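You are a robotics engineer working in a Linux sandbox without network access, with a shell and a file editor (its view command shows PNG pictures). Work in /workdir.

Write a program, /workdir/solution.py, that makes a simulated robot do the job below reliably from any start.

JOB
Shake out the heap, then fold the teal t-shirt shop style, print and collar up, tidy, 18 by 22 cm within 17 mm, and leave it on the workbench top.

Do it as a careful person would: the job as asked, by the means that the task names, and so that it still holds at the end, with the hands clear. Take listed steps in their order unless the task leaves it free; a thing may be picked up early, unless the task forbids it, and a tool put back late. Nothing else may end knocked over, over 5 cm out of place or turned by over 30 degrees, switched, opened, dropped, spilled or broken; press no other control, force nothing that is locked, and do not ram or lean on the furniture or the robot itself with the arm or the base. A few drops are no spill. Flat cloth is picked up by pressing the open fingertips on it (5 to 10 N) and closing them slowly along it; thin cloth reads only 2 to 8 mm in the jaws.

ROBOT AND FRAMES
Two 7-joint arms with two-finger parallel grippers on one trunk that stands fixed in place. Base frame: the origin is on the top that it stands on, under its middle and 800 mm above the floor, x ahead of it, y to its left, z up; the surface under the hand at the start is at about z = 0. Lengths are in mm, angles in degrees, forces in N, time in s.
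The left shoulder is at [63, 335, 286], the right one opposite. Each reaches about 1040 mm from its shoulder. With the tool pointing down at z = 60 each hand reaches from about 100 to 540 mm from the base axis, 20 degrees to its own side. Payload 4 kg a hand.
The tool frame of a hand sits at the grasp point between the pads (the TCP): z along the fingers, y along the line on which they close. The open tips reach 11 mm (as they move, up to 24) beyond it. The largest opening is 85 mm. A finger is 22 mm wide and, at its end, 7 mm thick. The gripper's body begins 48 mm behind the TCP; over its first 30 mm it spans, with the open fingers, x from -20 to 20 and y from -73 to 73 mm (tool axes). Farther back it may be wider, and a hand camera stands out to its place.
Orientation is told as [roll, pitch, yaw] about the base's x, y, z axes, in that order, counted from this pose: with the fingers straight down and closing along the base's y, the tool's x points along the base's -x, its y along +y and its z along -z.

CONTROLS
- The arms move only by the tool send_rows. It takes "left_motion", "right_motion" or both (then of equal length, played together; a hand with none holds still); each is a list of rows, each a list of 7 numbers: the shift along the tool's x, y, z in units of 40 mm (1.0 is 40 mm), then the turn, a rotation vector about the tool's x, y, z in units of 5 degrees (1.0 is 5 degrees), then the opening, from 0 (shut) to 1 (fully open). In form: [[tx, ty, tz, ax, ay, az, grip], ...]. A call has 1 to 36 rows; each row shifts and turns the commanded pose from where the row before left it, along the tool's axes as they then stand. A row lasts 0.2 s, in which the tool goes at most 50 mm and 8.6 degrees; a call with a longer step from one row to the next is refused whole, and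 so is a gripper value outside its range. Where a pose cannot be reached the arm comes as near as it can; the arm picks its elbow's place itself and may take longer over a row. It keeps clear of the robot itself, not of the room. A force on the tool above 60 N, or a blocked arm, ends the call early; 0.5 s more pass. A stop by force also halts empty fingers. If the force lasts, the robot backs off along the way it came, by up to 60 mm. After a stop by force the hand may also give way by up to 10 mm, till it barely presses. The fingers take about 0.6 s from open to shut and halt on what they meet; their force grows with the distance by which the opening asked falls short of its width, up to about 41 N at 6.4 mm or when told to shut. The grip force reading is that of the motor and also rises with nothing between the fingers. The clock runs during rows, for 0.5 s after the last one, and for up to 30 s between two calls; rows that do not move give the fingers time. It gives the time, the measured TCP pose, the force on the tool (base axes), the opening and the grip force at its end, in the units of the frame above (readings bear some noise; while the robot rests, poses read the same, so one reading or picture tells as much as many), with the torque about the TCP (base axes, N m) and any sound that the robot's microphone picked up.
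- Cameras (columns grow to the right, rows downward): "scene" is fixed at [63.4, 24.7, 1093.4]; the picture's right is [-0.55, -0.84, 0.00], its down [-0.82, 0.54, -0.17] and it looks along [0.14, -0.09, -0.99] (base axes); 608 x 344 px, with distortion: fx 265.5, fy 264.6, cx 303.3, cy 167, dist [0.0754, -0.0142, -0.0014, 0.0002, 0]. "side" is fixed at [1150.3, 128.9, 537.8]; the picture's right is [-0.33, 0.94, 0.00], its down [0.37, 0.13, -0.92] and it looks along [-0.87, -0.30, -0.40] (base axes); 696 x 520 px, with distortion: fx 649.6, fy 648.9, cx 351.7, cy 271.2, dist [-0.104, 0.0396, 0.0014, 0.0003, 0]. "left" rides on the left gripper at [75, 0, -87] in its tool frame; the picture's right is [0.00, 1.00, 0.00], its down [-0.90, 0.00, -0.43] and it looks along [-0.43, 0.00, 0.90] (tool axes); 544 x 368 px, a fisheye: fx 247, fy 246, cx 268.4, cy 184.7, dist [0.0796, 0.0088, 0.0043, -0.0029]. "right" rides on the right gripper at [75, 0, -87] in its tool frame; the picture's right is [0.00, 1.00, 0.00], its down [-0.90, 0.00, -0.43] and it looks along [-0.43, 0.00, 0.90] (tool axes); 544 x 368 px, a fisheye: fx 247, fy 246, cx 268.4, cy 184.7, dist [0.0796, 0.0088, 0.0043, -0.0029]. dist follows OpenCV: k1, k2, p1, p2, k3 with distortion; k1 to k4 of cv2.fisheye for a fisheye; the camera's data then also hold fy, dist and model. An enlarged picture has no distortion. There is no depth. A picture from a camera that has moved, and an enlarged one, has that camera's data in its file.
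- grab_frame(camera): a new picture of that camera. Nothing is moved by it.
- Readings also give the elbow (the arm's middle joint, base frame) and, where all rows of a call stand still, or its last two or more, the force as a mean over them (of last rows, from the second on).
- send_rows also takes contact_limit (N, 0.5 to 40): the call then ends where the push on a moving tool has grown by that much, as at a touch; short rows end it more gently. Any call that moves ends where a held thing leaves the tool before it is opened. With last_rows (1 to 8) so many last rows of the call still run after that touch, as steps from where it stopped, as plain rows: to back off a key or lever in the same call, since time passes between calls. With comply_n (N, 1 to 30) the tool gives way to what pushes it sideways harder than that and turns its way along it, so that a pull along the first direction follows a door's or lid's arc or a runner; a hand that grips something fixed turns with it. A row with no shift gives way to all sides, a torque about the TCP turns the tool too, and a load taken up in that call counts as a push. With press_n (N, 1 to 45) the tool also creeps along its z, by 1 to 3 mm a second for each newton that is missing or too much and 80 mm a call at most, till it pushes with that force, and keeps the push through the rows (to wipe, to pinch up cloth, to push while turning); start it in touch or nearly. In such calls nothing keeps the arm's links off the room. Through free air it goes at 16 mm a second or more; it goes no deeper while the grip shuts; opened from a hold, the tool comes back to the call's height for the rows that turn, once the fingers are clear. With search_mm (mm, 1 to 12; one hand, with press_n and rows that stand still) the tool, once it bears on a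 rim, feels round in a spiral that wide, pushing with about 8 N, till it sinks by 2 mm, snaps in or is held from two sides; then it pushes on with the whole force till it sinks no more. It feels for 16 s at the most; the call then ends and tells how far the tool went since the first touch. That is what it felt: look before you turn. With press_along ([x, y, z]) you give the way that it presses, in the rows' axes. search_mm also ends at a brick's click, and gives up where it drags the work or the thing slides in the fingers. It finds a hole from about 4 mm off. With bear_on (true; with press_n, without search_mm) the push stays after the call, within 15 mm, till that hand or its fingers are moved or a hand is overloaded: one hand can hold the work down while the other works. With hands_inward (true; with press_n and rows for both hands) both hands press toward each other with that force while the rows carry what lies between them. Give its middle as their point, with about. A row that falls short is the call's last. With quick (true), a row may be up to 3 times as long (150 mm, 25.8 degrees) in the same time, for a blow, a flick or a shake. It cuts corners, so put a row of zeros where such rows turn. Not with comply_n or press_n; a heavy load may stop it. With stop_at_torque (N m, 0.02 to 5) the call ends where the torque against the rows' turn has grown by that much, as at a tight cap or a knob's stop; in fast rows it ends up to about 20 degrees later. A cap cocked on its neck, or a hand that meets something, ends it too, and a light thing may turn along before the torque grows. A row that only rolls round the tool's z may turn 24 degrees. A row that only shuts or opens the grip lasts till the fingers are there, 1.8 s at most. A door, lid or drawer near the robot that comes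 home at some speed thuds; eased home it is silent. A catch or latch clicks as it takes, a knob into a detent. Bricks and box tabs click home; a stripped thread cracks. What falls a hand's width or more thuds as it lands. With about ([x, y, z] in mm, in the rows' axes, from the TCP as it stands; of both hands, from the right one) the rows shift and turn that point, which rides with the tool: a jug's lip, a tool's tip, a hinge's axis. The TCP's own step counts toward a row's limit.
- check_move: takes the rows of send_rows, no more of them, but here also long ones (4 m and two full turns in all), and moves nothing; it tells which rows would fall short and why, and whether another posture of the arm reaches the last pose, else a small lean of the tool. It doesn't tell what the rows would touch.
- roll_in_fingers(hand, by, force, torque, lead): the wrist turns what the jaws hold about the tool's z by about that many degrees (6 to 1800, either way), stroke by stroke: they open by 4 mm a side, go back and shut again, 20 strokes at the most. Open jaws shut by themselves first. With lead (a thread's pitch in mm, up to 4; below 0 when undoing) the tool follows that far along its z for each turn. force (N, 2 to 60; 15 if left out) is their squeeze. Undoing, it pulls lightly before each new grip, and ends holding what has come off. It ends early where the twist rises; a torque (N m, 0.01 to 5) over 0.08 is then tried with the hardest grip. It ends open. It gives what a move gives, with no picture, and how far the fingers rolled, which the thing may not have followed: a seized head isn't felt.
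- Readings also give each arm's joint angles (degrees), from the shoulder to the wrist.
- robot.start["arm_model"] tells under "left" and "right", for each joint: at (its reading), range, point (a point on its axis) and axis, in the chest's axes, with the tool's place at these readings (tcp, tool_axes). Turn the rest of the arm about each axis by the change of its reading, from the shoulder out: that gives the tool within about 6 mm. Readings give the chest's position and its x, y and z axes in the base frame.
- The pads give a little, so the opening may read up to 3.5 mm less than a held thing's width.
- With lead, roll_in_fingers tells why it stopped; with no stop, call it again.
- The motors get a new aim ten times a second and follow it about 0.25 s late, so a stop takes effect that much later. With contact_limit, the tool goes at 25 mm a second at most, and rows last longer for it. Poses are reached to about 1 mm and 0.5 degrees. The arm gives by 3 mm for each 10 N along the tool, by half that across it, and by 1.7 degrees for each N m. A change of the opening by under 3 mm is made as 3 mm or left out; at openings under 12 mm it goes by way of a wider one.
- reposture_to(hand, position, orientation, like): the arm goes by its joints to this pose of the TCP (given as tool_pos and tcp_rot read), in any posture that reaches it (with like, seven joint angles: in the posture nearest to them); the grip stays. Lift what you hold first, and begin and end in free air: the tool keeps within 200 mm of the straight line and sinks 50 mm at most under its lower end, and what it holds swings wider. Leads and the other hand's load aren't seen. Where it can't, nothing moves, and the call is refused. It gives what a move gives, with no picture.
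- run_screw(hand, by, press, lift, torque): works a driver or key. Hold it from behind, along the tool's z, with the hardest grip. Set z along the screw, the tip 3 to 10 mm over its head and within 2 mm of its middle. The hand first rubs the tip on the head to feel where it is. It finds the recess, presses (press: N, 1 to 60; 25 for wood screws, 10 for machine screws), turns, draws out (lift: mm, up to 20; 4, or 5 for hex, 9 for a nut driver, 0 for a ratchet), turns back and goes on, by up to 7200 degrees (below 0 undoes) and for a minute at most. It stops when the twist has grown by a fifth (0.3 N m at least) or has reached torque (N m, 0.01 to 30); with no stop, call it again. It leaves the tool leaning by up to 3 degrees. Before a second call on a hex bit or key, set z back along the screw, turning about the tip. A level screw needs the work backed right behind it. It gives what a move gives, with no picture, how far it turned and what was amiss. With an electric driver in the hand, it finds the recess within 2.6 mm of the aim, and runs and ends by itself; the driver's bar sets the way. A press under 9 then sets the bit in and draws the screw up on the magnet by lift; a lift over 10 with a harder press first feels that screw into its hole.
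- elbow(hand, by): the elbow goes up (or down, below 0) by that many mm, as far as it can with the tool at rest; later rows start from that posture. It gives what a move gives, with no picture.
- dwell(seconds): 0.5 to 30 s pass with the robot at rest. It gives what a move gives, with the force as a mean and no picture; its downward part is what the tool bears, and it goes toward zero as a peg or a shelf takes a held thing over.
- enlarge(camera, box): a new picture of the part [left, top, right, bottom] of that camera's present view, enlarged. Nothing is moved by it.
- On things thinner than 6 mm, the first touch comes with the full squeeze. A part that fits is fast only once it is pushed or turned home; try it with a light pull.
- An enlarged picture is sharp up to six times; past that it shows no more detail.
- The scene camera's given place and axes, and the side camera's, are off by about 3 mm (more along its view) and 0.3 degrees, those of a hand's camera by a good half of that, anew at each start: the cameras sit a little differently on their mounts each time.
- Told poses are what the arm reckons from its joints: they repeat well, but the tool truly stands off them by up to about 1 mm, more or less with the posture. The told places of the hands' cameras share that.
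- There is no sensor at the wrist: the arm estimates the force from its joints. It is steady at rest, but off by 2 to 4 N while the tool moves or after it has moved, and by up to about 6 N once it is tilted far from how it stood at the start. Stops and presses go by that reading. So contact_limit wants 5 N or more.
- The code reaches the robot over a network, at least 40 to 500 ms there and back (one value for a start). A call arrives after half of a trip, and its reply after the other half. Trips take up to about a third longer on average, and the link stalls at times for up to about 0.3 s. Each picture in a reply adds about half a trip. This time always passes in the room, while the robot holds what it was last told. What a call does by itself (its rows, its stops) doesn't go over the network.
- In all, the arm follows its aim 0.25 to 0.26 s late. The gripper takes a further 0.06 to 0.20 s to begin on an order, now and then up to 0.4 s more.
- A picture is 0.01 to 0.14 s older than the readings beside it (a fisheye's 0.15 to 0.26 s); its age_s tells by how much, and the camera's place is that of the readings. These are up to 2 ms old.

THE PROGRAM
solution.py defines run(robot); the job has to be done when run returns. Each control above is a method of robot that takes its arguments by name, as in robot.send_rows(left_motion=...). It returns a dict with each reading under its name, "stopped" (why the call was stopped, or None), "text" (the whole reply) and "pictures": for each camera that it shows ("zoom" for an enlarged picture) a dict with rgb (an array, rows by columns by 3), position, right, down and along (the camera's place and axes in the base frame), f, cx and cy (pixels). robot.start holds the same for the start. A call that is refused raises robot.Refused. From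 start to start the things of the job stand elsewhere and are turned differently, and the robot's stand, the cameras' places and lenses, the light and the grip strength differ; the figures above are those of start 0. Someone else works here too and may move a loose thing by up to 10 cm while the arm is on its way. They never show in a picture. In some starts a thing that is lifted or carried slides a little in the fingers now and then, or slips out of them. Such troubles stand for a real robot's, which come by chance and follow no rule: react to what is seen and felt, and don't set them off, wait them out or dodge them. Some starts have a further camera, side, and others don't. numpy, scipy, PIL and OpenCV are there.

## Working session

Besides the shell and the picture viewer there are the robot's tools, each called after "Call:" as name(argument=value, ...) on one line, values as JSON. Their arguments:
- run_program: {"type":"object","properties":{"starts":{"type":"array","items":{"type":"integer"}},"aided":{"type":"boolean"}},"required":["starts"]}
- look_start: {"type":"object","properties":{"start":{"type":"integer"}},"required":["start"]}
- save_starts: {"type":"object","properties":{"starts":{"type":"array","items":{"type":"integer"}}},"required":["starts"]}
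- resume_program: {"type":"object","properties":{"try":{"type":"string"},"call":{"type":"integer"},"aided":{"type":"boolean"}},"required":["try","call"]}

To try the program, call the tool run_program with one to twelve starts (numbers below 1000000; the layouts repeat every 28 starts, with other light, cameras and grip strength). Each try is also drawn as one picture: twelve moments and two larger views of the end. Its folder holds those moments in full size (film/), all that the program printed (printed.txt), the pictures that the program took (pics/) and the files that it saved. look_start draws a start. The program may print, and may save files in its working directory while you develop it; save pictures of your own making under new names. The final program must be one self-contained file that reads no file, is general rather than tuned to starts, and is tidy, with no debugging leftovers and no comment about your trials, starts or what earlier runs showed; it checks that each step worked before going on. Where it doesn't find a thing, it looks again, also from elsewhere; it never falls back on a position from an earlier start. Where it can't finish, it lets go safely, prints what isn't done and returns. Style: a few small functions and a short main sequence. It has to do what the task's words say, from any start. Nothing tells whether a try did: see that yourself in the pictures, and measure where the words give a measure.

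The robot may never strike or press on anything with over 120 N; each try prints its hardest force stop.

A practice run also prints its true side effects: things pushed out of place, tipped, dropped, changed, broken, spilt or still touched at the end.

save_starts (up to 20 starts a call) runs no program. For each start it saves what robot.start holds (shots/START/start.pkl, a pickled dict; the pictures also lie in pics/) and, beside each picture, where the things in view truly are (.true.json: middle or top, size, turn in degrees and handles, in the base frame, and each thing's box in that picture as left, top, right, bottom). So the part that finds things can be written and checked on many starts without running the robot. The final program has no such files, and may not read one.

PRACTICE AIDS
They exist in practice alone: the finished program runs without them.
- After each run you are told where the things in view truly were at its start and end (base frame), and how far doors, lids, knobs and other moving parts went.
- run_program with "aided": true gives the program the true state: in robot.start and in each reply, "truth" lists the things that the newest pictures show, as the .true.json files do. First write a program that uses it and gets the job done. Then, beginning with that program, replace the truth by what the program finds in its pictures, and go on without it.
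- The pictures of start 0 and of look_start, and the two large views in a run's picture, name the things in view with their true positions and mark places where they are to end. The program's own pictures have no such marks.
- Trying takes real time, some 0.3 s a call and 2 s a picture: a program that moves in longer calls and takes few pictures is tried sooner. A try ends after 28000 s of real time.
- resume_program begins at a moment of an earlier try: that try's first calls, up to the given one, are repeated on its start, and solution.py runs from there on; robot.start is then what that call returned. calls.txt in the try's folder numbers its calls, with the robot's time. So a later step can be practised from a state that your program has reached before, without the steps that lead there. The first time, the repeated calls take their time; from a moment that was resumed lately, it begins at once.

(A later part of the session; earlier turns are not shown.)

```bash
cd /workdir && cat dev/motion.py dev/vision.py
```

```text
"""Shakes out a t-shirt, lays it flat on its print, and folds it shop style.

Lengths are in mm and angles in degrees, in the robot's base frame. A "frame" (x, y, angle)
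places the shirt's own coordinates on the bench: origin at the back of the neck, y toward the collar.
"""
import contextlib

import cv2
import numpy as np
from scipy.optimize import least_squares
from scipy.spatial.transform import Rotation

HANDS = ("left", "right")
UPPER_ARM, FOREARM, WRIST_TO_TIP = 421.0, 314.0, 333.5
TIP = 24.0                # shut fingertips beyond the TCP
OPEN, PINCH = 85.0, 44.0    # the largest opening, and the one that a pinch begins with
DOWN = np.diag([-1.0, 1.0, -1.0])
UP = np.array([0.0, 0.0, 1.0])
MAST = np.array([-35.0, 0.0])    # the camera's mast, where it passes the wrists


class Trouble(Exception):
    """A step did not work; the shirt is put down and looked at again."""


class Lost(Exception):
    """The shirt cannot be found."""


# ---------------------------------------------------------------- geometry

def norm(v):
    return np.linalg.norm(v, axis=-1)


def unit(v):
    return np.asarray(v, float) / np.maximum(norm(v), 1e-9)[..., None]


def heading(v):
    return np.degrees(np.arctan2(v[..., 1], v[..., 0]))


def toward(angle):
    return np.stack([np.cos(np.radians(angle)), np.sin(np.radians(angle))], -1)


def across(v):
    return np.stack([-v[..., 1], v[..., 0]], -1)


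def between(a, b):
    return np.degrees(np.arccos(np.clip((unit(a) * unit(b)).sum(-1), -1, 1)))


def wrap(angle, period=360):
    return (angle + period / 2) % period - period / 2


def over(value):
    return np.maximum(value, 0)


def at(xy, z):
    xy = np.asarray(xy, float)[..., :2]
    return np.concatenate([xy, np.broadcast_to(z, xy.shape[:-1])[..., None]], -1)


def gap(point, a, b):
    """Distance, seen from above, of a point from the stretch between a and b."""
    way, offset = b[..., :2] - a[..., :2], point[..., :2] - a[..., :2]
    share = np.clip((offset * way).sum(-1) / ((way * way).sum(-1) + 1e-9), 0, 1)
    return norm(offset - share[..., None] * way)


def place(frame, points):
    """Points given in a frame (or in many frames), in the base frame; a height is kept."""
    points = np.asarray(points, float)
    x_axis = toward(frame[..., None, 2])
    xy = frame[..., None, :2] + points[:, :1] * x_axis + points[:, 1:2] * across(x_axis)
    return at(xy, points[:, 2]) if points.shape[1] == 3 else xy


def within(frame, points):
    """Base-frame points in a frame's own coordinates."""
    return (np.asarray(points)[..., :2] - frame[:2]) @ toward(frame[2] + np.array([0, 90])).T


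def along(polygon, spacing):
    """Evenly spaced points on a closed polygon."""
    return np.vstack([np.linspace(a, b, int(np.ceil(norm(b - a) / spacing)), endpoint=False)
                      for a, b in zip(polygon, np.roll(polygon, -1, 0))])


# ---------------------------------------------------------------- arms

def pose(tip, yaw, lean=(0, 0), opening=0):
    """Fingertip place, yaw, the way the fingers lean (degrees, as a level vector), opening."""
    return np.array([*tip, yaw, *lean, opening], float)


def axes_of(p):
    lean = Rotation.from_rotvec([p[5], -p[4], 0], degrees=True)
    return (lean * Rotation.from_euler("z", p[3], degrees=True)).as_matrix() @ DOWN


def finger_axis(lean):
    angle = np.radians(norm(lean))
    return at(unit(lean) * np.sin(angle)[..., None], -np.cos(angle))


def arm_points(shoulder, tip, lean):
    """Elbow, wrist and strain (0 where the pose is comfortable) of an elbow-up arm."""
    axis = finger_axis(lean)
    wrist = tip - WRIST_TO_TIP * axis
    span, ahead = norm(wrist - shoulder), unit(wrist - shoulder)
    forward = np.clip((UPPER_ARM ** 2 + span ** 2 - FOREARM ** 2) / (2 * span), -UPPER_ARM, UPPER_ARM)
    upward = np.sqrt(UPPER_ARM ** 2 - forward ** 2)
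    elbow = shoulder + ahead * forward[..., None] + unit(UP - ahead[..., 2:] * ahead) * upward[..., None]
    outward = unit((tip - shoulder)[..., :2])
    elbow_out, wrist_out = (((joint - shoulder)[..., :2] * outward).sum(-1) for joint in (elbow, wrist))
    mast = np.minimum(gap(MAST / 3, wrist, tip), gap(MAST * 1.4, wrist, elbow))
    strain = (over(span - 712) + over(275 - span) + over(200 - wrist_out) + over(35 - elbow_out)
              + 5 * over(between(wrist - elbow, axis) - 109) + over(100 - mast))
    return elbow, wrist, strain


class Arms:
    def __init__(self, robot):
        self.robot = robot
        self.reading = dict(robot.start)
        model = robot.start["arm_model"]
        self.shoulder = {h: at(model[h]["point"][0], 0) + robot.start["chest position"] for h in HANDS}
        self.base_sign = {h: np.sign(model[h]["axis"][0][2]) for h in HANDS}
        self.wrist_sign = {h: np.sign(np.dot(model[h]["axis"][6], model[h]["tool_axes"][2])) for h in HANDS}
        self.opening = {h: min(self.width(h), OPEN) for h in HANDS}

    def width(self, hand):
        return self.reading[hand + "_gripper_width"]

    def holds(self, hand):
        return self.opening[hand] < 10 and self.width(hand) > 1.2

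    def tool(self, hand):
        turn = Rotation.from_euler("xyz", self.reading[hand + "_tcp_rot"], degrees=True)
        return np.array(self.reading[hand + "_tool_pos"], float), turn.as_matrix() @ DOWN

    def wrist(self, hand):
        tcp, axes = self.tool(hand)
        return tcp - (WRIST_TO_TIP - TIP) * axes[:, 2]

    def bearing(self, hand, xy):
        return heading(np.asarray(xy)[..., :2] - self.shoulder[hand][:2])

    def now(self, hand):
        tcp, axes = self.tool(hand)
        lean = unit(axes[:2, 2]) * between(axes[:, 2], -UP)
        upright = Rotation.from_rotvec([-lean[1], lean[0], 0], degrees=True).as_matrix() @ axes
        by_joint = self.bearing(hand, tcp) + 180 - self.wrist_sign[hand] * self.reading[hand + "_joint angles"][6]
        yaw = by_joint + wrap(heading(-upright[:, 0]) - by_joint)
        return pose(tcp + TIP * axes[:, 2], yaw, lean, self.opening[hand])

    def bodies(self):
        """The robot and its mast as spheres (x, y, z, radius)."""
        links = [((0, 0, 0), (0, 0, 45), 52), ((35, 0, 90), (-75, 0, 90), 34), ((0, 0, 90), (-140, 0, 1000), 24)]
        for hand in HANDS:
            shoulder, elbow, wrist = self.shoulder[hand], self.reading[hand + "_elbow"], self.wrist(hand)
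            links += [(at(shoulder, 0), shoulder, 56), (shoulder, elbow, 66), (elbow, wrist, 66),
                      (wrist, self.tool(hand)[0], 72)]
        return np.array([[*p, radius] for a, b, radius in links for p in np.linspace(a, b, 24)])

    def reach(self, hand, tip, yaw=None, lean=(0, 0), opening=None):
        """The pose at a tip, leaning as near to the wish as the arm's reach allows."""
        tip, extra = np.asarray(tip, float), np.arange(-45, 71, 2.5)
        leans = np.asarray(lean) + extra[:, None] * toward(self.bearing(hand, tip))
        cost = 10 * arm_points(self.shoulder[hand], tip, leans)[2] + np.abs(extra)
        cost += 100 * over(norm(leans) - 38 - tip[2] / 4)
        middle = self.bearing(hand, tip) + 180
        yaw = np.clip(self.now(hand)[3] if yaw is None else yaw, middle - 155, middle + 155)
        return pose(tip, yaw, leans[np.argmin(cost)], self.opening[hand] if opening is None else opening)

    def send(self, rows, **options):
        self.reading.update(self.robot.send_rows(**{h + "_motion": r for h, r in rows.items()}, **options))
        return self.reading["stopped"]

    def rows(self, hand, poses):
        tcp, axes = self.tool(hand)
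        rows = []
        for p in poses:
            new_axes = axes_of(p)
            new_tcp = p[:3] - TIP * new_axes[:, 2]
            turn = Rotation.from_matrix(axes.T @ new_axes).as_rotvec(degrees=True)
            rows.append([*(axes.T @ (new_tcp - tcp) / 40), *(turn / 5), p[6] / OPEN])
            tcp, axes = new_tcp, new_axes
        return np.array(rows).tolist()

    def follow(self, ways, step=44.0, **options):
        """Takes each hand through its list of poses, all hands in time with each other."""
        ways = {h: np.array([self.now(h), *way]) for h, way in ways.items()}
        legs = np.diff(list(ways.values()), axis=1)
        counts = np.maximum(norm(legs[..., :3]) / step, norm(legs[..., 3:6]) / 7).max(0).astype(int) + 1
        paths = {h: np.vstack([np.linspace(way[i], way[i + 1], count + 1)[1:] for i, count in enumerate(counts)])
                 for h, way in ways.items()}
        for first in range(0, counts.sum(), 36):
            parts = {h: path[first:first + 36] for h, path in paths.items()}
            self.opening.update({h: part[-1][6] for h, part in parts.items()})
            stopped = self.send({h: self.rows(h, part) for h, part in parts.items()}, **options)
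            if stopped and "contact_limit" in options:
                return True
            if stopped or any(norm(self.now(h)[:3] - part[-1][:3]) > 30 for h, part in parts.items()):
                raise Trouble(stopped or "a hand fell short of its aim")
        return False

    def raise_elbows(self):
        for hand in HANDS:
            sideways = across(toward(self.bearing(hand, self.wrist(hand))))
            if abs((self.reading[hand + "_elbow"] - self.shoulder[hand])[:2] @ sideways) > 90:
                self.reading.update(self.robot.elbow(hand=hand, by=200))

    def swing(self, hand, p):
        """Takes an empty hand to a pose by its joints, elbow up. Tells whether it got there."""
        shoulder, axes = self.shoulder[hand], axes_of(p)
        elbow, wrist, _ = arm_points(shoulder, p[:3], p[4:6])
        bearing = self.bearing(hand, wrist)
        like = [self.base_sign[hand] * bearing, between(elbow - shoulder, UP), 0,
                between(elbow - shoulder, wrist - elbow), 0, between(wrist - elbow, axes[:, 2]),
                self.wrist_sign[hand] * wrap(bearing + 180 - p[3])]
        try:
            self.reading.update(self.robot.reposture_to(
                hand=hand, position=(p[:3] - TIP * axes[:, 2]).tolist(), like=np.array(like).tolist(),
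                orientation=Rotation.from_matrix(axes @ DOWN).as_euler("xyz", degrees=True).tolist()))
        except self.robot.Refused:
            return False
        return norm(self.now(hand)[:3] - p[:3]) < 30

    def circle(self, hand, goal):
        """Takes an empty hand to a pose on a way round its own base."""
        shoulder, ends = self.shoulder[hand][:2], np.array([self.now(hand), goal])
        way = np.linspace(*ends, 5)
        way[:, :2] = shoulder + (np.linspace(*norm(ends[:, :2] - shoulder), 5)[:, None]
                                 * toward(np.linspace(*self.bearing(hand, ends), 5)))
        for p in way[1:]:
            self.follow({hand: [self.reach(hand, p[:3], p[3], p[4:6])]})
            self.raise_elbows()


# ---------------------------------------------------------------- pictures

def project(picture, points):
    """Pixels of base-frame points in a picture; -1 for points that it cannot show."""
    local = (points - picture["position"]) @ np.array([picture["right"], picture["down"], picture["along"]]).T
    depth = np.maximum(local[..., 2], 1e-6)
    x, y = local[..., 0] / depth, local[..., 1] / depth
    r2 = x * x + y * y
    k = picture.get("dist")
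    if picture.get("model") == "fisheye":
        angle = np.arctan(np.sqrt(r2))
        scale = angle * np.polyval([*k[3::-1], 1], angle ** 2) / np.sqrt(r2 + 1e-12)
        x, y = x * scale, y * scale
    elif k is not None:
        scale = np.polyval([k[4], k[1], k[0], 1], r2)
        x, y = (x * scale + 2 * k[2] * x * y + k[3] * (r2 + 2 * x * x),
                y * scale + k[2] * (r2 + 2 * y * y) + 2 * k[3] * x * y)
    pixels = np.stack([picture["cx"] + picture["f"] * x, picture["cy"] + picture.get("fy", picture["f"]) * y], -1)
    return np.where((r2 < 3.0)[..., None], pixels, -1)


class Grid:
    """A square of the bench plane as an image: columns along x, rows along y."""

    def __init__(self, middle, size, cell):
        self.origin, self.cell, self.count = np.asarray(middle[:2], float) - size / 2, cell, int(size / cell)
        self.xy = self.place(np.stack(np.meshgrid(np.arange(self.count), np.arange(self.count)), -1))

    def place(self, cells):
        return self.origin + cells * self.cell

    def cells(self, xy):
        return (np.asarray(xy)[..., :2] - self.origin) / self.cell

    def read(self, image, xy):
        cells = np.clip(np.rint(self.cells(xy)).astype(int), 0, self.count - 1)
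        return image[cells[..., 1], cells[..., 0]]

    def warp(self, picture, image, height=0.0):
        pixels = project(picture, at(self.xy, height)).astype(np.float32)
        return cv2.remap(image, pixels, None, cv2.INTER_LINEAR)


def grow(mask, cells):
    """Dilates a mask, or erodes it where cells is below zero."""
    disc = cv2.getStructuringElement(cv2.MORPH_ELLIPSE, (2 * abs(cells) + 1,) * 2)
    return (cv2.dilate if cells > 0 else cv2.erode)(mask.astype(np.uint8), disc) > 0


def largest_part(mask):
    """The largest connected part of a mask, with its holes filled."""
    contours = cv2.findContours(mask.astype(np.uint8), cv2.RETR_EXTERNAL, cv2.CHAIN_APPROX_NONE)[0]
    part = np.zeros(mask.shape, np.uint8)
    if contours:
        cv2.drawContours(part, [max(contours, key=cv2.contourArea)], -1, 1, -1)
    return part > 0


def convex(mask):
    hull = np.zeros(mask.shape, np.uint8)
    if mask.any():
        cv2.fillConvexPoly(hull, cv2.convexHull(cv2.findNonZero(mask.astype(np.uint8))), 1)
    return hull > 0


def depth_in(mask):
    """Distance in cells from a mask's edge: above zero inside it, below zero outside."""
    inside, outside = (cv2.distanceTransform(m.astype(np.uint8), cv2.DIST_L2, 5) for m in (mask, ~mask))
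    return np.where(mask, inside - 0.5, 0.5 - outside)


def is_teal(rgb):
    red, green, blue = np.moveaxis(rgb.astype(np.float32), -1, 0)
    return (green - red > 0.12 * (green + red) + 4) & (np.abs(green - blue) < 0.14 * (green + blue) + 2)


def clear_pixels(picture, bodies):
    """Where a picture shows the room, not the robot (given as spheres) or the lens's rim."""
    rows, columns = picture["rgb"].shape[:2]
    clear = np.zeros((rows, columns), np.uint8)
    clear[2:-2, 2:-2] = 1
    depths = (bodies[:, :3] - picture["position"]) @ picture["along"]
    for (column, row), depth, radius in zip(project(picture, bodies[:, :3]), depths, bodies[:, 3]):
        if depth > 130 and (column, row) != (-1, -1):
            cv2.circle(clear, (int(column), int(row)), int(picture["f"] * radius / depth), 0, -1)
    if picture.get("model") == "fisheye":
        row, column = np.mgrid[:rows, :columns]
        right, down = (column - picture["cx"]) / picture["f"], (row - picture["cy"]) / picture["f"]
        fingers = (down > 0.1) & ((np.abs(right) > 0.28) | (down > 0.52))
        clear[fingers | (np.hypot(right, down) > 1.15)] = 0
    return clear


class View:
    """Some pictures of the same moment, and the robot's body as it stood then."""

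    def __init__(self, pictures, bodies):
        self.pictures = [(p, clear_pixels(p, bodies)) for p in pictures]

    def layers(self, grid, height=0.0):
        """Each picture on a grid: its colours, where they count, and whether a hand's camera took it."""
        for picture, clear in self.pictures:
            yield (grid.warp(picture, picture["rgb"], height), grid.warp(picture, clear, height) > 0,
                   picture.get("model") == "fisheye")


class Bench:
    """The map of the bench: how far a place is from any obstacle (room) and from the top's rim (inland).

    Every picture votes on each cell that it shows.
    """

    def __init__(self):
        self.grid = Grid((200, 0), 2400, 6)
        self.votes = np.zeros((self.grid.count,) * 2)
        self.room = self.inland = np.full(self.votes.shape, -100.0)

    def find_cloth(self, view):
        """The middle of the largest teal patch, or None."""
        teal = np.any([is_teal(rgb) for rgb, _, _ in view.layers(self.grid, 20)], 0)
        patch = largest_part(grow(grow(teal, -2), 2))
        return self.grid.xy[patch].mean(0) if patch.sum() * self.grid.cell ** 2 > 8000 else None

    def add(self, view, cloth_middle):
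        for rgb, seen, close in view.layers(self.grid):
            cloth = largest_part(is_teal(rgb) & (norm(self.grid.xy - cloth_middle) < 330))
            colour = np.log(cv2.GaussianBlur(rgb.astype(np.float32), (0, 0), 0.8) + 8)
            light, tint = colour.mean(-1), colour - colour.mean(-1, keepdims=True)
            slope = np.hypot(*(cv2.Sobel(light, -1, *d) for d in ((1, 0), (0, 1)))) / 8
            seen, cloth = grow(seen, -2), grow(cloth, 3)
            smooth = seen & (slope < 0.025) & ~cloth
            seeds = smooth & (self.room > 40 if self.room.max() > 40 else grow(cloth, 10))
            if seeds.sum() < 150:
                continue
            alike = (norm(tint - np.median(tint[seeds], 0)) < 0.08) & (np.abs(light - np.median(light[seeds])) < 0.42)
            labels = cv2.connectedComponents(grow(grow(smooth & alike, -2), 2).astype(np.uint8), connectivity=4)[1]
            roots = np.bincount(labels[seeds], minlength=labels.max() + 1)
            roots[0] = 0
            bare = grow((roots > 0.3 * roots.max())[labels], 1)
            self.votes += np.where(bare, 1, np.where(cloth, 0.2, -0.45) * seen) * (1 if close else 0.3)
            self.votes = np.clip(self.votes, -2, 2)
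            top = grow(grow(self.votes > 0, 3), -3)
            hull = convex(largest_part(top))
            self.room, self.inland = depth_in(top & hull) * self.grid.cell, depth_in(hull) * self.grid.cell

    def room_at(self, xy):
        return self.grid.read(self.room, xy)

    def inland_at(self, xy):
        return self.grid.read(self.inland, xy)
```

```bash
cd /workdir && cat dev/shirt.py dev/paths.py
```

```text
# ---------------------------------------------------------------- the shirt

def both_sides(half):
    half = np.array(half, float)
    return np.vstack([half, half[::-1] * [-1, 1]])


COLLAR, HEM, SIDE = 13.0, -418.0, 155.0
OUTLINE = both_sides([(10, -3), (30, 0), (52, COLLAR), (62, 4), (143, -34), (200, -72), (249, -115),
                      (189, -187), (SIDE, -170), (SIDE, HEM)])
RIM = along(OUTLINE, 6)
BODY = RIM[np.where(RIM[:, 1] > -190, np.abs(RIM[:, 0]) < 120, True)]
COVER = np.vstack([along(OUTLINE, 50), np.mgrid[-90:91:60, -360:-59:60].reshape(2, -1).T])


class Sight:
    """The shirt's silhouette on the bench. The scene camera counts only where no hand's camera sees."""

    def __init__(self, view, middle):
        self.grid = Grid(middle, 1020, 2)
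        teal, seen, light = np.zeros((3, self.grid.count, self.grid.count), np.float32)
        for rgb, clear, close in view.layers(self.grid, 4):
            weight = clear * (1.0 if close else 0.01)
            teal, seen, light = teal + weight * is_teal(rgb), seen + weight, light + weight * rgb[..., 0]
        self.take(largest_part(grow(grow(teal > 0.6 * seen, 4), -4)))
        if self.area:
            self.hidden = (seen[grow(self.mask, 4) & ~self.mask] == 0).mean()
            light /= seen + 1e-6
            self.printed = grow(self.mask, -2) & (teal < 0.4 * seen) & (light > 2 * np.median(light[self.mask]))

    def take(self, mask):
        self.mask, self.area = mask, mask.sum() * self.grid.cell ** 2
        self.depth = cv2.GaussianBlur(depth_in(mask), (0, 0), 1) * self.grid.cell
        if self.area:
            self.middle = self.grid.xy[mask].mean(0)
            self.rim = self.grid.xy[mask & ~grow(mask, -1)]
            self.hull = cv2.convexHull(self.rim.astype(np.float32))[:, 0].astype(float)

    def depth_at(self, xy):
        cells = self.grid.cells(xy).astype(np.float32).reshape(1, -1, 2)
        return cv2.remap(self.depth, cells, None, cv2.INTER_LINEAR, borderMode=cv2.BORDER_REPLICATE)[0]

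    def print_area(self):
        return self.printed.sum() * self.grid.cell ** 2

    def fit(self, points, guess=None):
        """The frame in which most of some outline points lie on the silhouette's edge."""
        guesses = self.guesses() if guess is None else [guess]
        fits = [least_squares(lambda f: self.depth_at(place(f, points)), frame, loss="arctan", f_scale=7,
                              jac=lambda f: self.slopes(f, points), max_nfev=25) for frame in guesses]
        return min(fits, key=lambda fit: fit.cost).x

    def slopes(self, frame, points):
        steps = np.diag([1, 1, 0.3])
        return np.stack([(self.depth_at(place(frame + d, points)) - self.depth_at(place(frame - d, points)))
                         / (2 * d.sum()) for d in steps], -1)

    def guesses(self):
        coarse = cv2.GaussianBlur(self.mask.astype(np.float32), (0, 0), 4)[::3, ::3]
        edges = 0.004 * coarse - cv2.Laplacian(coarse, -1)
        centre, found = np.array([0, HEM / 2]), []
        for angle in range(0, 360, 4):
            turned = place(np.array([0.0, 0.0, angle]), np.vstack([OUTLINE, (0, 0)]) - centre)
            stencil = np.zeros((101, 101), np.float32)
            cv2.fillPoly(stencil, [np.rint(turned[:-1] / (3 * self.grid.cell) + 50).astype(np.int32)], 1)
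            _, score, _, cell = cv2.minMaxLoc(cv2.filter2D(edges, -1, stencil, borderType=cv2.BORDER_CONSTANT))
            found.append((score, *(self.grid.place(3 * np.array(cell)) + turned[-1]), angle))
        return np.array(sorted(found, reverse=True))[:8, 1:]

    def matches(self, frame, points):
        """The share of some outline points that lie on the silhouette's edge."""
        return (np.abs(self.depth_at(place(frame, points))) < 11).mean()

    def edge(self, frame, mark):
        """The place to pinch the rim near a mark (a point and the way outward there), and that way."""
        point, outward = place(frame, mark[:1])[0], place(frame * (0, 0, 1), mark[1:])[0]
        offsets = self.rim - point
        score = offsets @ outward - (offsets @ across(outward)) ** 2 / 40 - 3 * over(norm(offsets) - 60)
        return self.rim[np.argmax(score)] - 15 * outward, outward

    def cover(self):
        """Points spread over the silhouette and along its rim."""
        return np.vstack([self.rim[::len(self.rim) // 40], self.grid.xy[::30, ::30][self.mask[::30, ::30]]])

    def bounds(self, frame):
        """The silhouette's lowest and highest x and y in a frame."""
        rim = within(frame, self.rim)
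        return rim.min(0), rim.max(0)

    def squared(self, frame):
        """The frame, near a given one, along the sides of the silhouette's rectangle."""
        angle = frame[2] + wrap(cv2.minAreaRect(self.hull.astype(np.float32))[2] - frame[2], 90)
        low, high = self.bounds(np.array([0, 0, angle]))
        return np.append(place(np.array([0, 0, angle]), [((low[0] + high[0]) / 2, high[1] - COLLAR)])[0], angle)

    def tip(self, point):
        """A place to pinch the tip of cloth at a point of the rim, and the way that the tip points."""
        near = self.grid.xy[self.mask & (norm(self.grid.xy - point) < 45)]
        outward = unit(point - near.mean(0))
        return point - 15 * outward, outward

    def tips(self):
        """Corners of the silhouette, each with how blunt it is."""
        cover = cv2.GaussianBlur(self.mask.astype(np.float32), (0, 0), 20 / self.grid.cell)
        corners, found = self.hull, []
        while len(corners):
            blunt = self.grid.read(cover, corners)
            found.append((corners[np.argmin(blunt)], blunt.min()))
            corners = corners[norm(corners - found[-1][0]) > 50]
        return found

    def ends(self):
        """The two points of the silhouette that lie farthest apart."""
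        distance = norm(self.hull[:, None] - self.hull)
        return self.hull[list(np.unravel_index(np.argmax(distance), distance.shape))]


# ---------------------------------------------------------------- paths, in the cloth's frame

WIDTH, LENGTH, TOLERANCE = 180.0, 220.0, 17.0
STRIP, HANG = 480.0, 540.0    # the shirt's length when it hangs from a tip, and the hand's height then
SIDE_BEND, TOP_BEND = 9.0, 18.0    # cloth that a fold's bend takes up
MIRROR = np.array([-1, 1])
TILT = 0

# Marks: places on the outline, each with the way outward there.
SLEEVE = np.array([(235, -117), (1, 0)])
HEM_CORNER = np.array([(SIDE, HEM), (0.71, -0.71)])
HEM_SIDE = np.array([(SIDE, HEM + 20), (1, 0)])
SHOULDER = np.array([(80, -4), (0.42, 0.91)])

# Pairs of marks to lay the shirt by, each with the stretches of its outline that have to lie open for that.
SIDE_HOLD = np.array([HEM_CORNER, SLEEVE]), [RIM[(RIM[:, 0] > 40) & ((RIM[:, 1] > -80) == top)] for top in (0, 1)]
HEM_HOLD = np.array([HEM_CORNER, HEM_CORNER * MIRROR]), [RIM[RIM[:, 1] < -300]]


def laying(grips, shape):
    """Both hands' paths from where the cloth hangs from two grips to where it lies drawn out."""
    onward = across(unit(grips[0] - grips[1]))
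    onward *= np.sign((grips[0] - shape.mean(0)) @ onward)
    if TILT:
        onward = np.rint(onward)
    lengths = grips @ onward - (shape @ onward).min()
    behind = lengths[:, None] - np.array([-30, 20, *(lengths.mean() * np.array([0.28, 0.52, 0.76]))])
    behind = np.hstack([behind, [[0, -30]] * 2])
    return at(grips[:, None] - behind[..., None] * onward, np.maximum(behind, 10))


def turning(start, end):
    """Both hands' paths between two pairs of places, as if they held a bar, and the bar's turn on the way."""
    share = np.linspace(0, 1, 6)[1:-1]
    first, last = (pair[0][..., None, :2] - pair[1][..., None, :2] for pair in (start, end))
    turns = wrap(heading(last) - heading(first)) * share
    half = ((1 - share) * norm(first) + share * norm(last))[..., None] * toward(heading(first) + turns) / 2
    middle = sum(weight[:, None] * (pair[0] + pair[1])[..., None, :] / 2
                 for weight, pair in ((1 - share, start), (share, end)))
    return middle + at(half, 0), middle - at(half, 0), turns


def arc(start, end, landing):
    angles = np.linspace(0.5, np.pi, 7)
    share = (1 - np.cos(angles)) / 2
    heights = 0.42 * norm(np.subtract(end, start)) * np.sin(angles) + landing * share
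    return np.vstack([at(start, 0), at(np.add(start, share[:, None] * np.subtract(end, start)), heights)])


LAND = 12, 16, 22


def side_fold(grips, crease):
    """The paths that fold a side over along x = crease."""
    return [arc((x, y), (2 * crease - x + np.sign(crease) * SIDE_BEND, y), LAND[int(y > -200)]) for x, y in grips]


def top_fold(grips):
    """The paths that fold the collar's end down onto the hem."""
    return [arc((x, y), (x, 2 * (COLLAR - LENGTH) - y - TOP_BEND), LAND[2]) for x, y in grips]


FOLDS = [*(side_fold([(side * 225, -117), (side * 140, HEM + 20)], side * WIDTH / 2) for side in (1, -1)),
         top_fold([(72, -17), (-72, -17)])]
```

```bash
cd /workdir && cat dev/plan.py
```

```text
# ---------------------------------------------------------------- choosing places

def other(hand):
    return HANDS[1 - HANDS.index(hand)]


def keep_off(distance, least):
    return 7 * over(least - distance) + 0.5 * over(least + 50 - distance)


class Planner:
    """Costs, roughly in mm of shortfall, of places for the hands and the cloth."""

    def __init__(self, arms, bench):
        self.arms, self.bench = arms, bench
        radius, height, lean = np.meshgrid(np.arange(5, 1500, 10), np.arange(0, 640, 20), np.arange(-35, 71, 5),
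                                           indexing="ij")
        shoulder, ahead = arms.shoulder["left"], np.array([1.0, 0.0])
        tips = at(shoulder[:2] + radius[..., None] * ahead, height)
        strain = arm_points(shoulder, tips, lean[..., None] * ahead)[2] + 5 * over(np.abs(lean) - 30 - height / 4)
        self.table = (3 * strain + np.abs(lean) * np.where(height < 100, 0.6, 0.2) + keep_off(radius, 140)).min(-1)

    def extent(self, hand, tips):
        """How far out the arm reaches, seen from above: near its base the wrist lies beyond the fingers."""
        offset = (tips - self.arms.shoulder[hand])[..., :2]
        return self.arms.shoulder[hand][:2] + unit(offset) * np.maximum(norm(offset), 275)[..., None]

    def effort(self, hand, tips):
        shoulder, extent, low = self.arms.shoulder[hand], self.extent(hand, tips), tips[..., 2] < 140
        radius, room = np.minimum(norm((tips - shoulder)[..., :2]), 1490), self.bench.room_at(tips)
        mast, base = (gap(post, shoulder, extent) for post in (MAST, self.arms.shoulder[other(hand)]))
        return (self.table[(radius / 10).astype(int), np.rint(tips[..., 2] / 20).astype(int)]
                + keep_off(mast, 110) + keep_off(base, 135) + low * keep_off(norm(tips[..., :2]), 125)
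                + np.where(low, 3 * over(48 - room) + 0.7 * over(80 - room), 1.5 * over(20 - self.bench.inland_at(tips)))
                + 4 * over(-50 - self.bench.inland_at(extent)) + 8 * over(np.abs(self.arms.bearing(hand, tips)) - 135))

    def crowding(self, left, right):
        a, b = (self.arms.shoulder[h][:2] for h in HANDS)
        left, right = self.extent("left", left), self.extent("right", right)

        def parted(p, q, start, end):
            return ((p - start) * across(end - start)).sum(-1) * ((q - start) * across(end - start)).sum(-1) < 0

        apart = np.minimum(gap(left, b, right), gap(right, a, left))
        return keep_off(np.where(parted(a, left, b, right) & parted(b, right, a, left), -apart, apart), 135)

    def paths(self, *paths):
        """The cost of one path for each hand in turn: its worst point, and a little of the rest."""
        cost = self.effort("left", paths[0]) + self.effort("right", paths[1]) + self.crowding(*paths)
        return cost.max(-1) + 0.3 * cost.mean(-1)

    def pair(self, frames, paths):
        """The cost of two paths in a frame, when they are shared out among the hands in the better way."""
        paths = [place(frames, path[[0, 2, 4, -1]]) for path in paths]
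        return np.minimum(self.paths(*paths), self.paths(*paths[::-1]))

    def folding(self, frames, folds=FOLDS):
        return sum(self.pair(frames, fold) for fold in folds)

    def cramped(self, points, margin=15):
        """The cost of cloth that lies at some points: worst against the robot, milder near anything else."""
        posts = np.min([norm(points - post[:2]) for post in (np.zeros(2), *self.arms.shoulder.values())], 0)
        short = over(margin - self.bench.room_at(points))
        return 2 * short.max(-1) + 5 * short.mean(-1) + 10 * over(72 - posts.min(-1))

    def best_frame(self, cost):
        spots = self.bench.grid.xy[::6, ::6].reshape(-1, 2)
        spots = spots[(self.bench.room_at(spots) > 0) & (norm(spots - (250, 0)) < 800)]
        frames = np.vstack([at(spots, angle) for angle in np.arange(-180.0, 180, 15)])
        for step, best in ((12, 10), (4, 3)):
            nearby = np.mgrid[-2:3, -2:3, -2:3].reshape(3, -1).T * (step, step, step / 3)
            frames = (frames[np.argsort(cost(frames))[:best], None] + nearby).reshape(-1, 3)
        return frames[np.argmin(cost(frames))]

    def lay(self, grips, shape, then, held=None):
        """The cost of laying cloth by two grips (in its frame), and the best frame in view of what then follows."""
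        def cost(frames):
            ways, turn = [place(frames, path) for path in laying(grips, shape)], 0
            if held is not None:
                *leads, turns = turning(at(held, 200), [way[..., 0, :] for way in ways])
                ways, turn = [np.concatenate(parts, -2) for parts in zip(leads, ways)], np.abs(turns[..., -1])
            return self.paths(*ways) + 0.15 * turn + self.cramped(place(frames, shape))

        frame = self.best_frame(lambda frames: cost(frames) + then(frames))
        return cost(frame), frame

    def lay_flat(self, grips, held=None):
        return self.lay(grips, COVER, lambda frames: np.minimum(0.3 * self.folding(frames, FOLDS[:2]), 80), held)

    def sleeve_hand(self):
        """The hand that had best hold the sleeve when the shirt is laid by its side."""
        grips = SIDE_HOLD[0][:, 0]
        return "left" if self.lay_flat(grips[::-1] * MIRROR)[0] + 60 < self.lay_flat(grips)[0] else "right"

    def slide(self, sight, frame, need):
        """The cheapest slide of the shirt to where a need is low: cost, hand, its steps, and the frame reached."""
        plans = []
        for spot in sight.middle + place(frame * (0, 0, 1), [(0, 0), (0, 60), (0, -60)]):
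            start = np.append(spot, frame[2])
            origin, shape = within(start, frame[None]), within(start, sight.cover())

            def steps(ends):
                change = at(ends - start, wrap(ends[..., 2] - start[2]))
                return start + np.linspace(0, 1, 5)[:, None] * change[..., None, :]

            def pushing(way):
                radii = [norm(way[..., :2] - self.arms.shoulder[h][:2]) for h in HANDS]
                return np.array([(self.effort(h, at(way, 0)) + 5 * over(np.abs(radius - 485) - 220)
                                  + 3 * over(170 - norm(way[..., :2]))).max(-1) for h, radius in zip(HANDS, radii)])

            def reached(ends):
                return at(place(ends, origin)[..., 0, :], ends[..., 2])

            def cost(ends):
                way = steps(ends)
                change = way[..., -1, :] - start
                return (need(reached(ends)) + pushing(way).min(0) + self.cramped(place(way[..., 1:, :], shape)).max(-1)
                        + 0.1 * norm(change[..., :2]) + 0.3 * np.abs(change[..., 2]))

            end = self.best_frame(cost)
            plans.append((cost(end) + 0.2 * norm(spot - sight.middle), HANDS[np.argmin(pushing(steps(end)))],
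                          steps(end), reached(end)))
        return min(plans, key=lambda plan: plan[0])

    def strip(self, hand, start, head_hand):
        """Where one hand hangs and shakes the shirt, and the frame in which it then draws it out."""
        def cost(frames):
            ends = {h: place(frames, [(0, 0 if h == head_hand else 30 - STRIP, 0)]) for h in HANDS}
            drawing = self.effort(hand, place(frames, [(0, -STRIP, 300), (0, -STRIP / 2, 160), (0, 0, 0)])).max(-1)
            return (self.paths(*ends.values()) + drawing + 0.05 * norm(ends[other(head_hand)][..., 0, :2] - start)
                    + self.cramped(place(frames, [(0, y) for y in np.linspace(-STRIP, -60, 6)]), 110))

        frame = self.best_frame(cost)
        tail = place(frame, [(0, -STRIP)])[0]
        spots = self.bench.grid.xy[::3, ::3].reshape(-1, 2)
        spots = spots[self.bench.room_at(spots) > 0]
        ways = np.concatenate([np.linspace(end, spots, 7, axis=1)[:, 1:] for end in (start, tail)], 1)
        costs = (self.effort(hand, at(spots, HANG)) + self.effort(hand, at(ways, 300)).max(-1)
                 + self.cramped(ways, 100) + 0.1 * norm(spots - start) + 0.2 * norm(spots - tail))
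        return spots[np.argmin(costs)], frame

    def grip(self, hand, path, outward, turns=0, beside=None):
        """The pose for a pinch at the start of a path, given its turns and the other hand's path beside it."""
        arms, spot = self.arms, at(path[0], 0)
        swivel, lean = (grid.ravel() for grid in np.meshgrid(np.arange(-90, 91, 15), np.arange(-35, 36, 2.5)))
        middle = arms.bearing(hand, spot) + 180
        yaw = middle + wrap(heading(outward) + np.array([[90], [-90]]) + swivel - middle)
        leans = lean[:, None] * toward(yaw)
        wrist, strain = arm_points(arms.shoulder[hand], spot, leans)[1:]
        twists = np.abs(yaw[..., None] + turns - arms.bearing(hand, path) - 180).max(-1)
        cost = 5 * strain + 0.5 * np.abs(swivel) + 0.6 * np.abs(lean) + 0.05 * twists + 0.3 * over(twists - 150)
        cost += 5 * over(np.abs(yaw - middle) - 150) + 0.03 * np.abs(yaw - middle)
        cameras = path[:, :2] - 80 * toward(yaw[..., None] + turns)
        cameras[..., 0, :] -= 2 * leans
        for post in (MAST, *arms.shoulder.values()):
            cost += 2 * over(125 - norm(cameras - post[:2]).min(-1))
        knuckles = 60 * toward(yaw[..., None] + turns + 90)[..., [0, -1] if np.ndim(turns) else [0], :]
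        cost += sum(over(15 - self.bench.room_at(path[[0, -1], :2] + side * knuckles)).max(-1) for side in (1, -1)) / 2
        if beside is not None:
            shoulder, extents = arms.shoulder[other(hand)], self.extent(other(hand), beside)
            cost += over(190 - gap(cameras, shoulder, extents).min(-1)) + over(180 - gap(wrist, shoulder, extents[0]))
        best = np.unravel_index(np.argmin(cost), cost.shape)
        return pose(spot, yaw[best], leans[best], PINCH)

    def viewpoints(self, target, turn):
        """Poses from which the hands' cameras see a place, for the hands that can get there."""
        offsets = np.vstack([r * toward(np.arange(turn, turn + 360, 20)) for r in (100, 170, 240, 310, 380)])
        tips = np.vstack([at(target + offsets, z) for z in (330, 380, 430)])
        leans = unit(target - tips[:, :2]) * np.degrees(np.arctan(norm(target - tips[:, :2]) / tips[:, 2]))[:, None]
        plain = 0.5 * (430 - tips[:, 2]) + 2 * over(norm(leans) - 22) + 0.3 * over(-self.bench.room_at(tips) - 60)
        costs = {}
        for hand in HANDS:
            shoulder = self.arms.shoulder[hand]
            _, wrists, strain = arm_points(shoulder, tips, leans)
            clear = np.minimum(gap(MAST, shoulder, wrists), gap(MAST, wrists, tips))
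            costs[hand] = (plain + 10 * strain + 5 * over(185 - clear) + 0.02 * norm((tips - shoulder)[:, :2])
                           + 5 * over(230 - gap(self.arms.shoulder[other(hand)], wrists, tips)))
        both = (costs["left"][:, None] + costs["right"] + 4 * self.crowding(tips[:, None], tips)
                + 3 * over(280 - norm(tips[:, None, :2] - tips[:, :2])))
        picks = dict(zip(HANDS, np.unravel_index(np.argmin(both), both.shape)))
        if both.min() > 260:
            hand = min(HANDS, key=lambda h: costs[h].min())
            picks = {hand: np.argmin(costs[hand])}
        poses = {}
        for hand, i in picks.items():
            middle = self.arms.bearing(hand, tips[i]) + 180
            twist = wrap(heading(leans[i]) + 180 - middle)
            poses[hand] = pose(tips[i], middle + (twist if abs(twist) < 150 else wrap(twist, 180)), leans[i], OPEN)
        return poses

    def parking(self, hand, busy):
        """A resting pose clear of the places that the other hand goes to."""
        shoulder = self.arms.shoulder[hand]
        spots = at(shoulder[:2] + 330 * toward(np.sign(shoulder[1]) * np.arange(-50, 101, 10)), 330)[:, None]
        apart = np.minimum(gap(spots, self.arms.shoulder[other(hand)], busy), gap(busy, shoulder, spots)).min(-1)
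        costs = (3 * over(280 - apart) + 0.4 * over(-self.bench.room_at(spots[:, 0]))
                 + 0.05 * norm(spots[:, 0] - self.arms.now(hand)[:3]))
        spot = spots[np.argmin(costs), 0]
        return self.arms.reach(hand, spot, self.arms.bearing(hand, spot) + 180)
```

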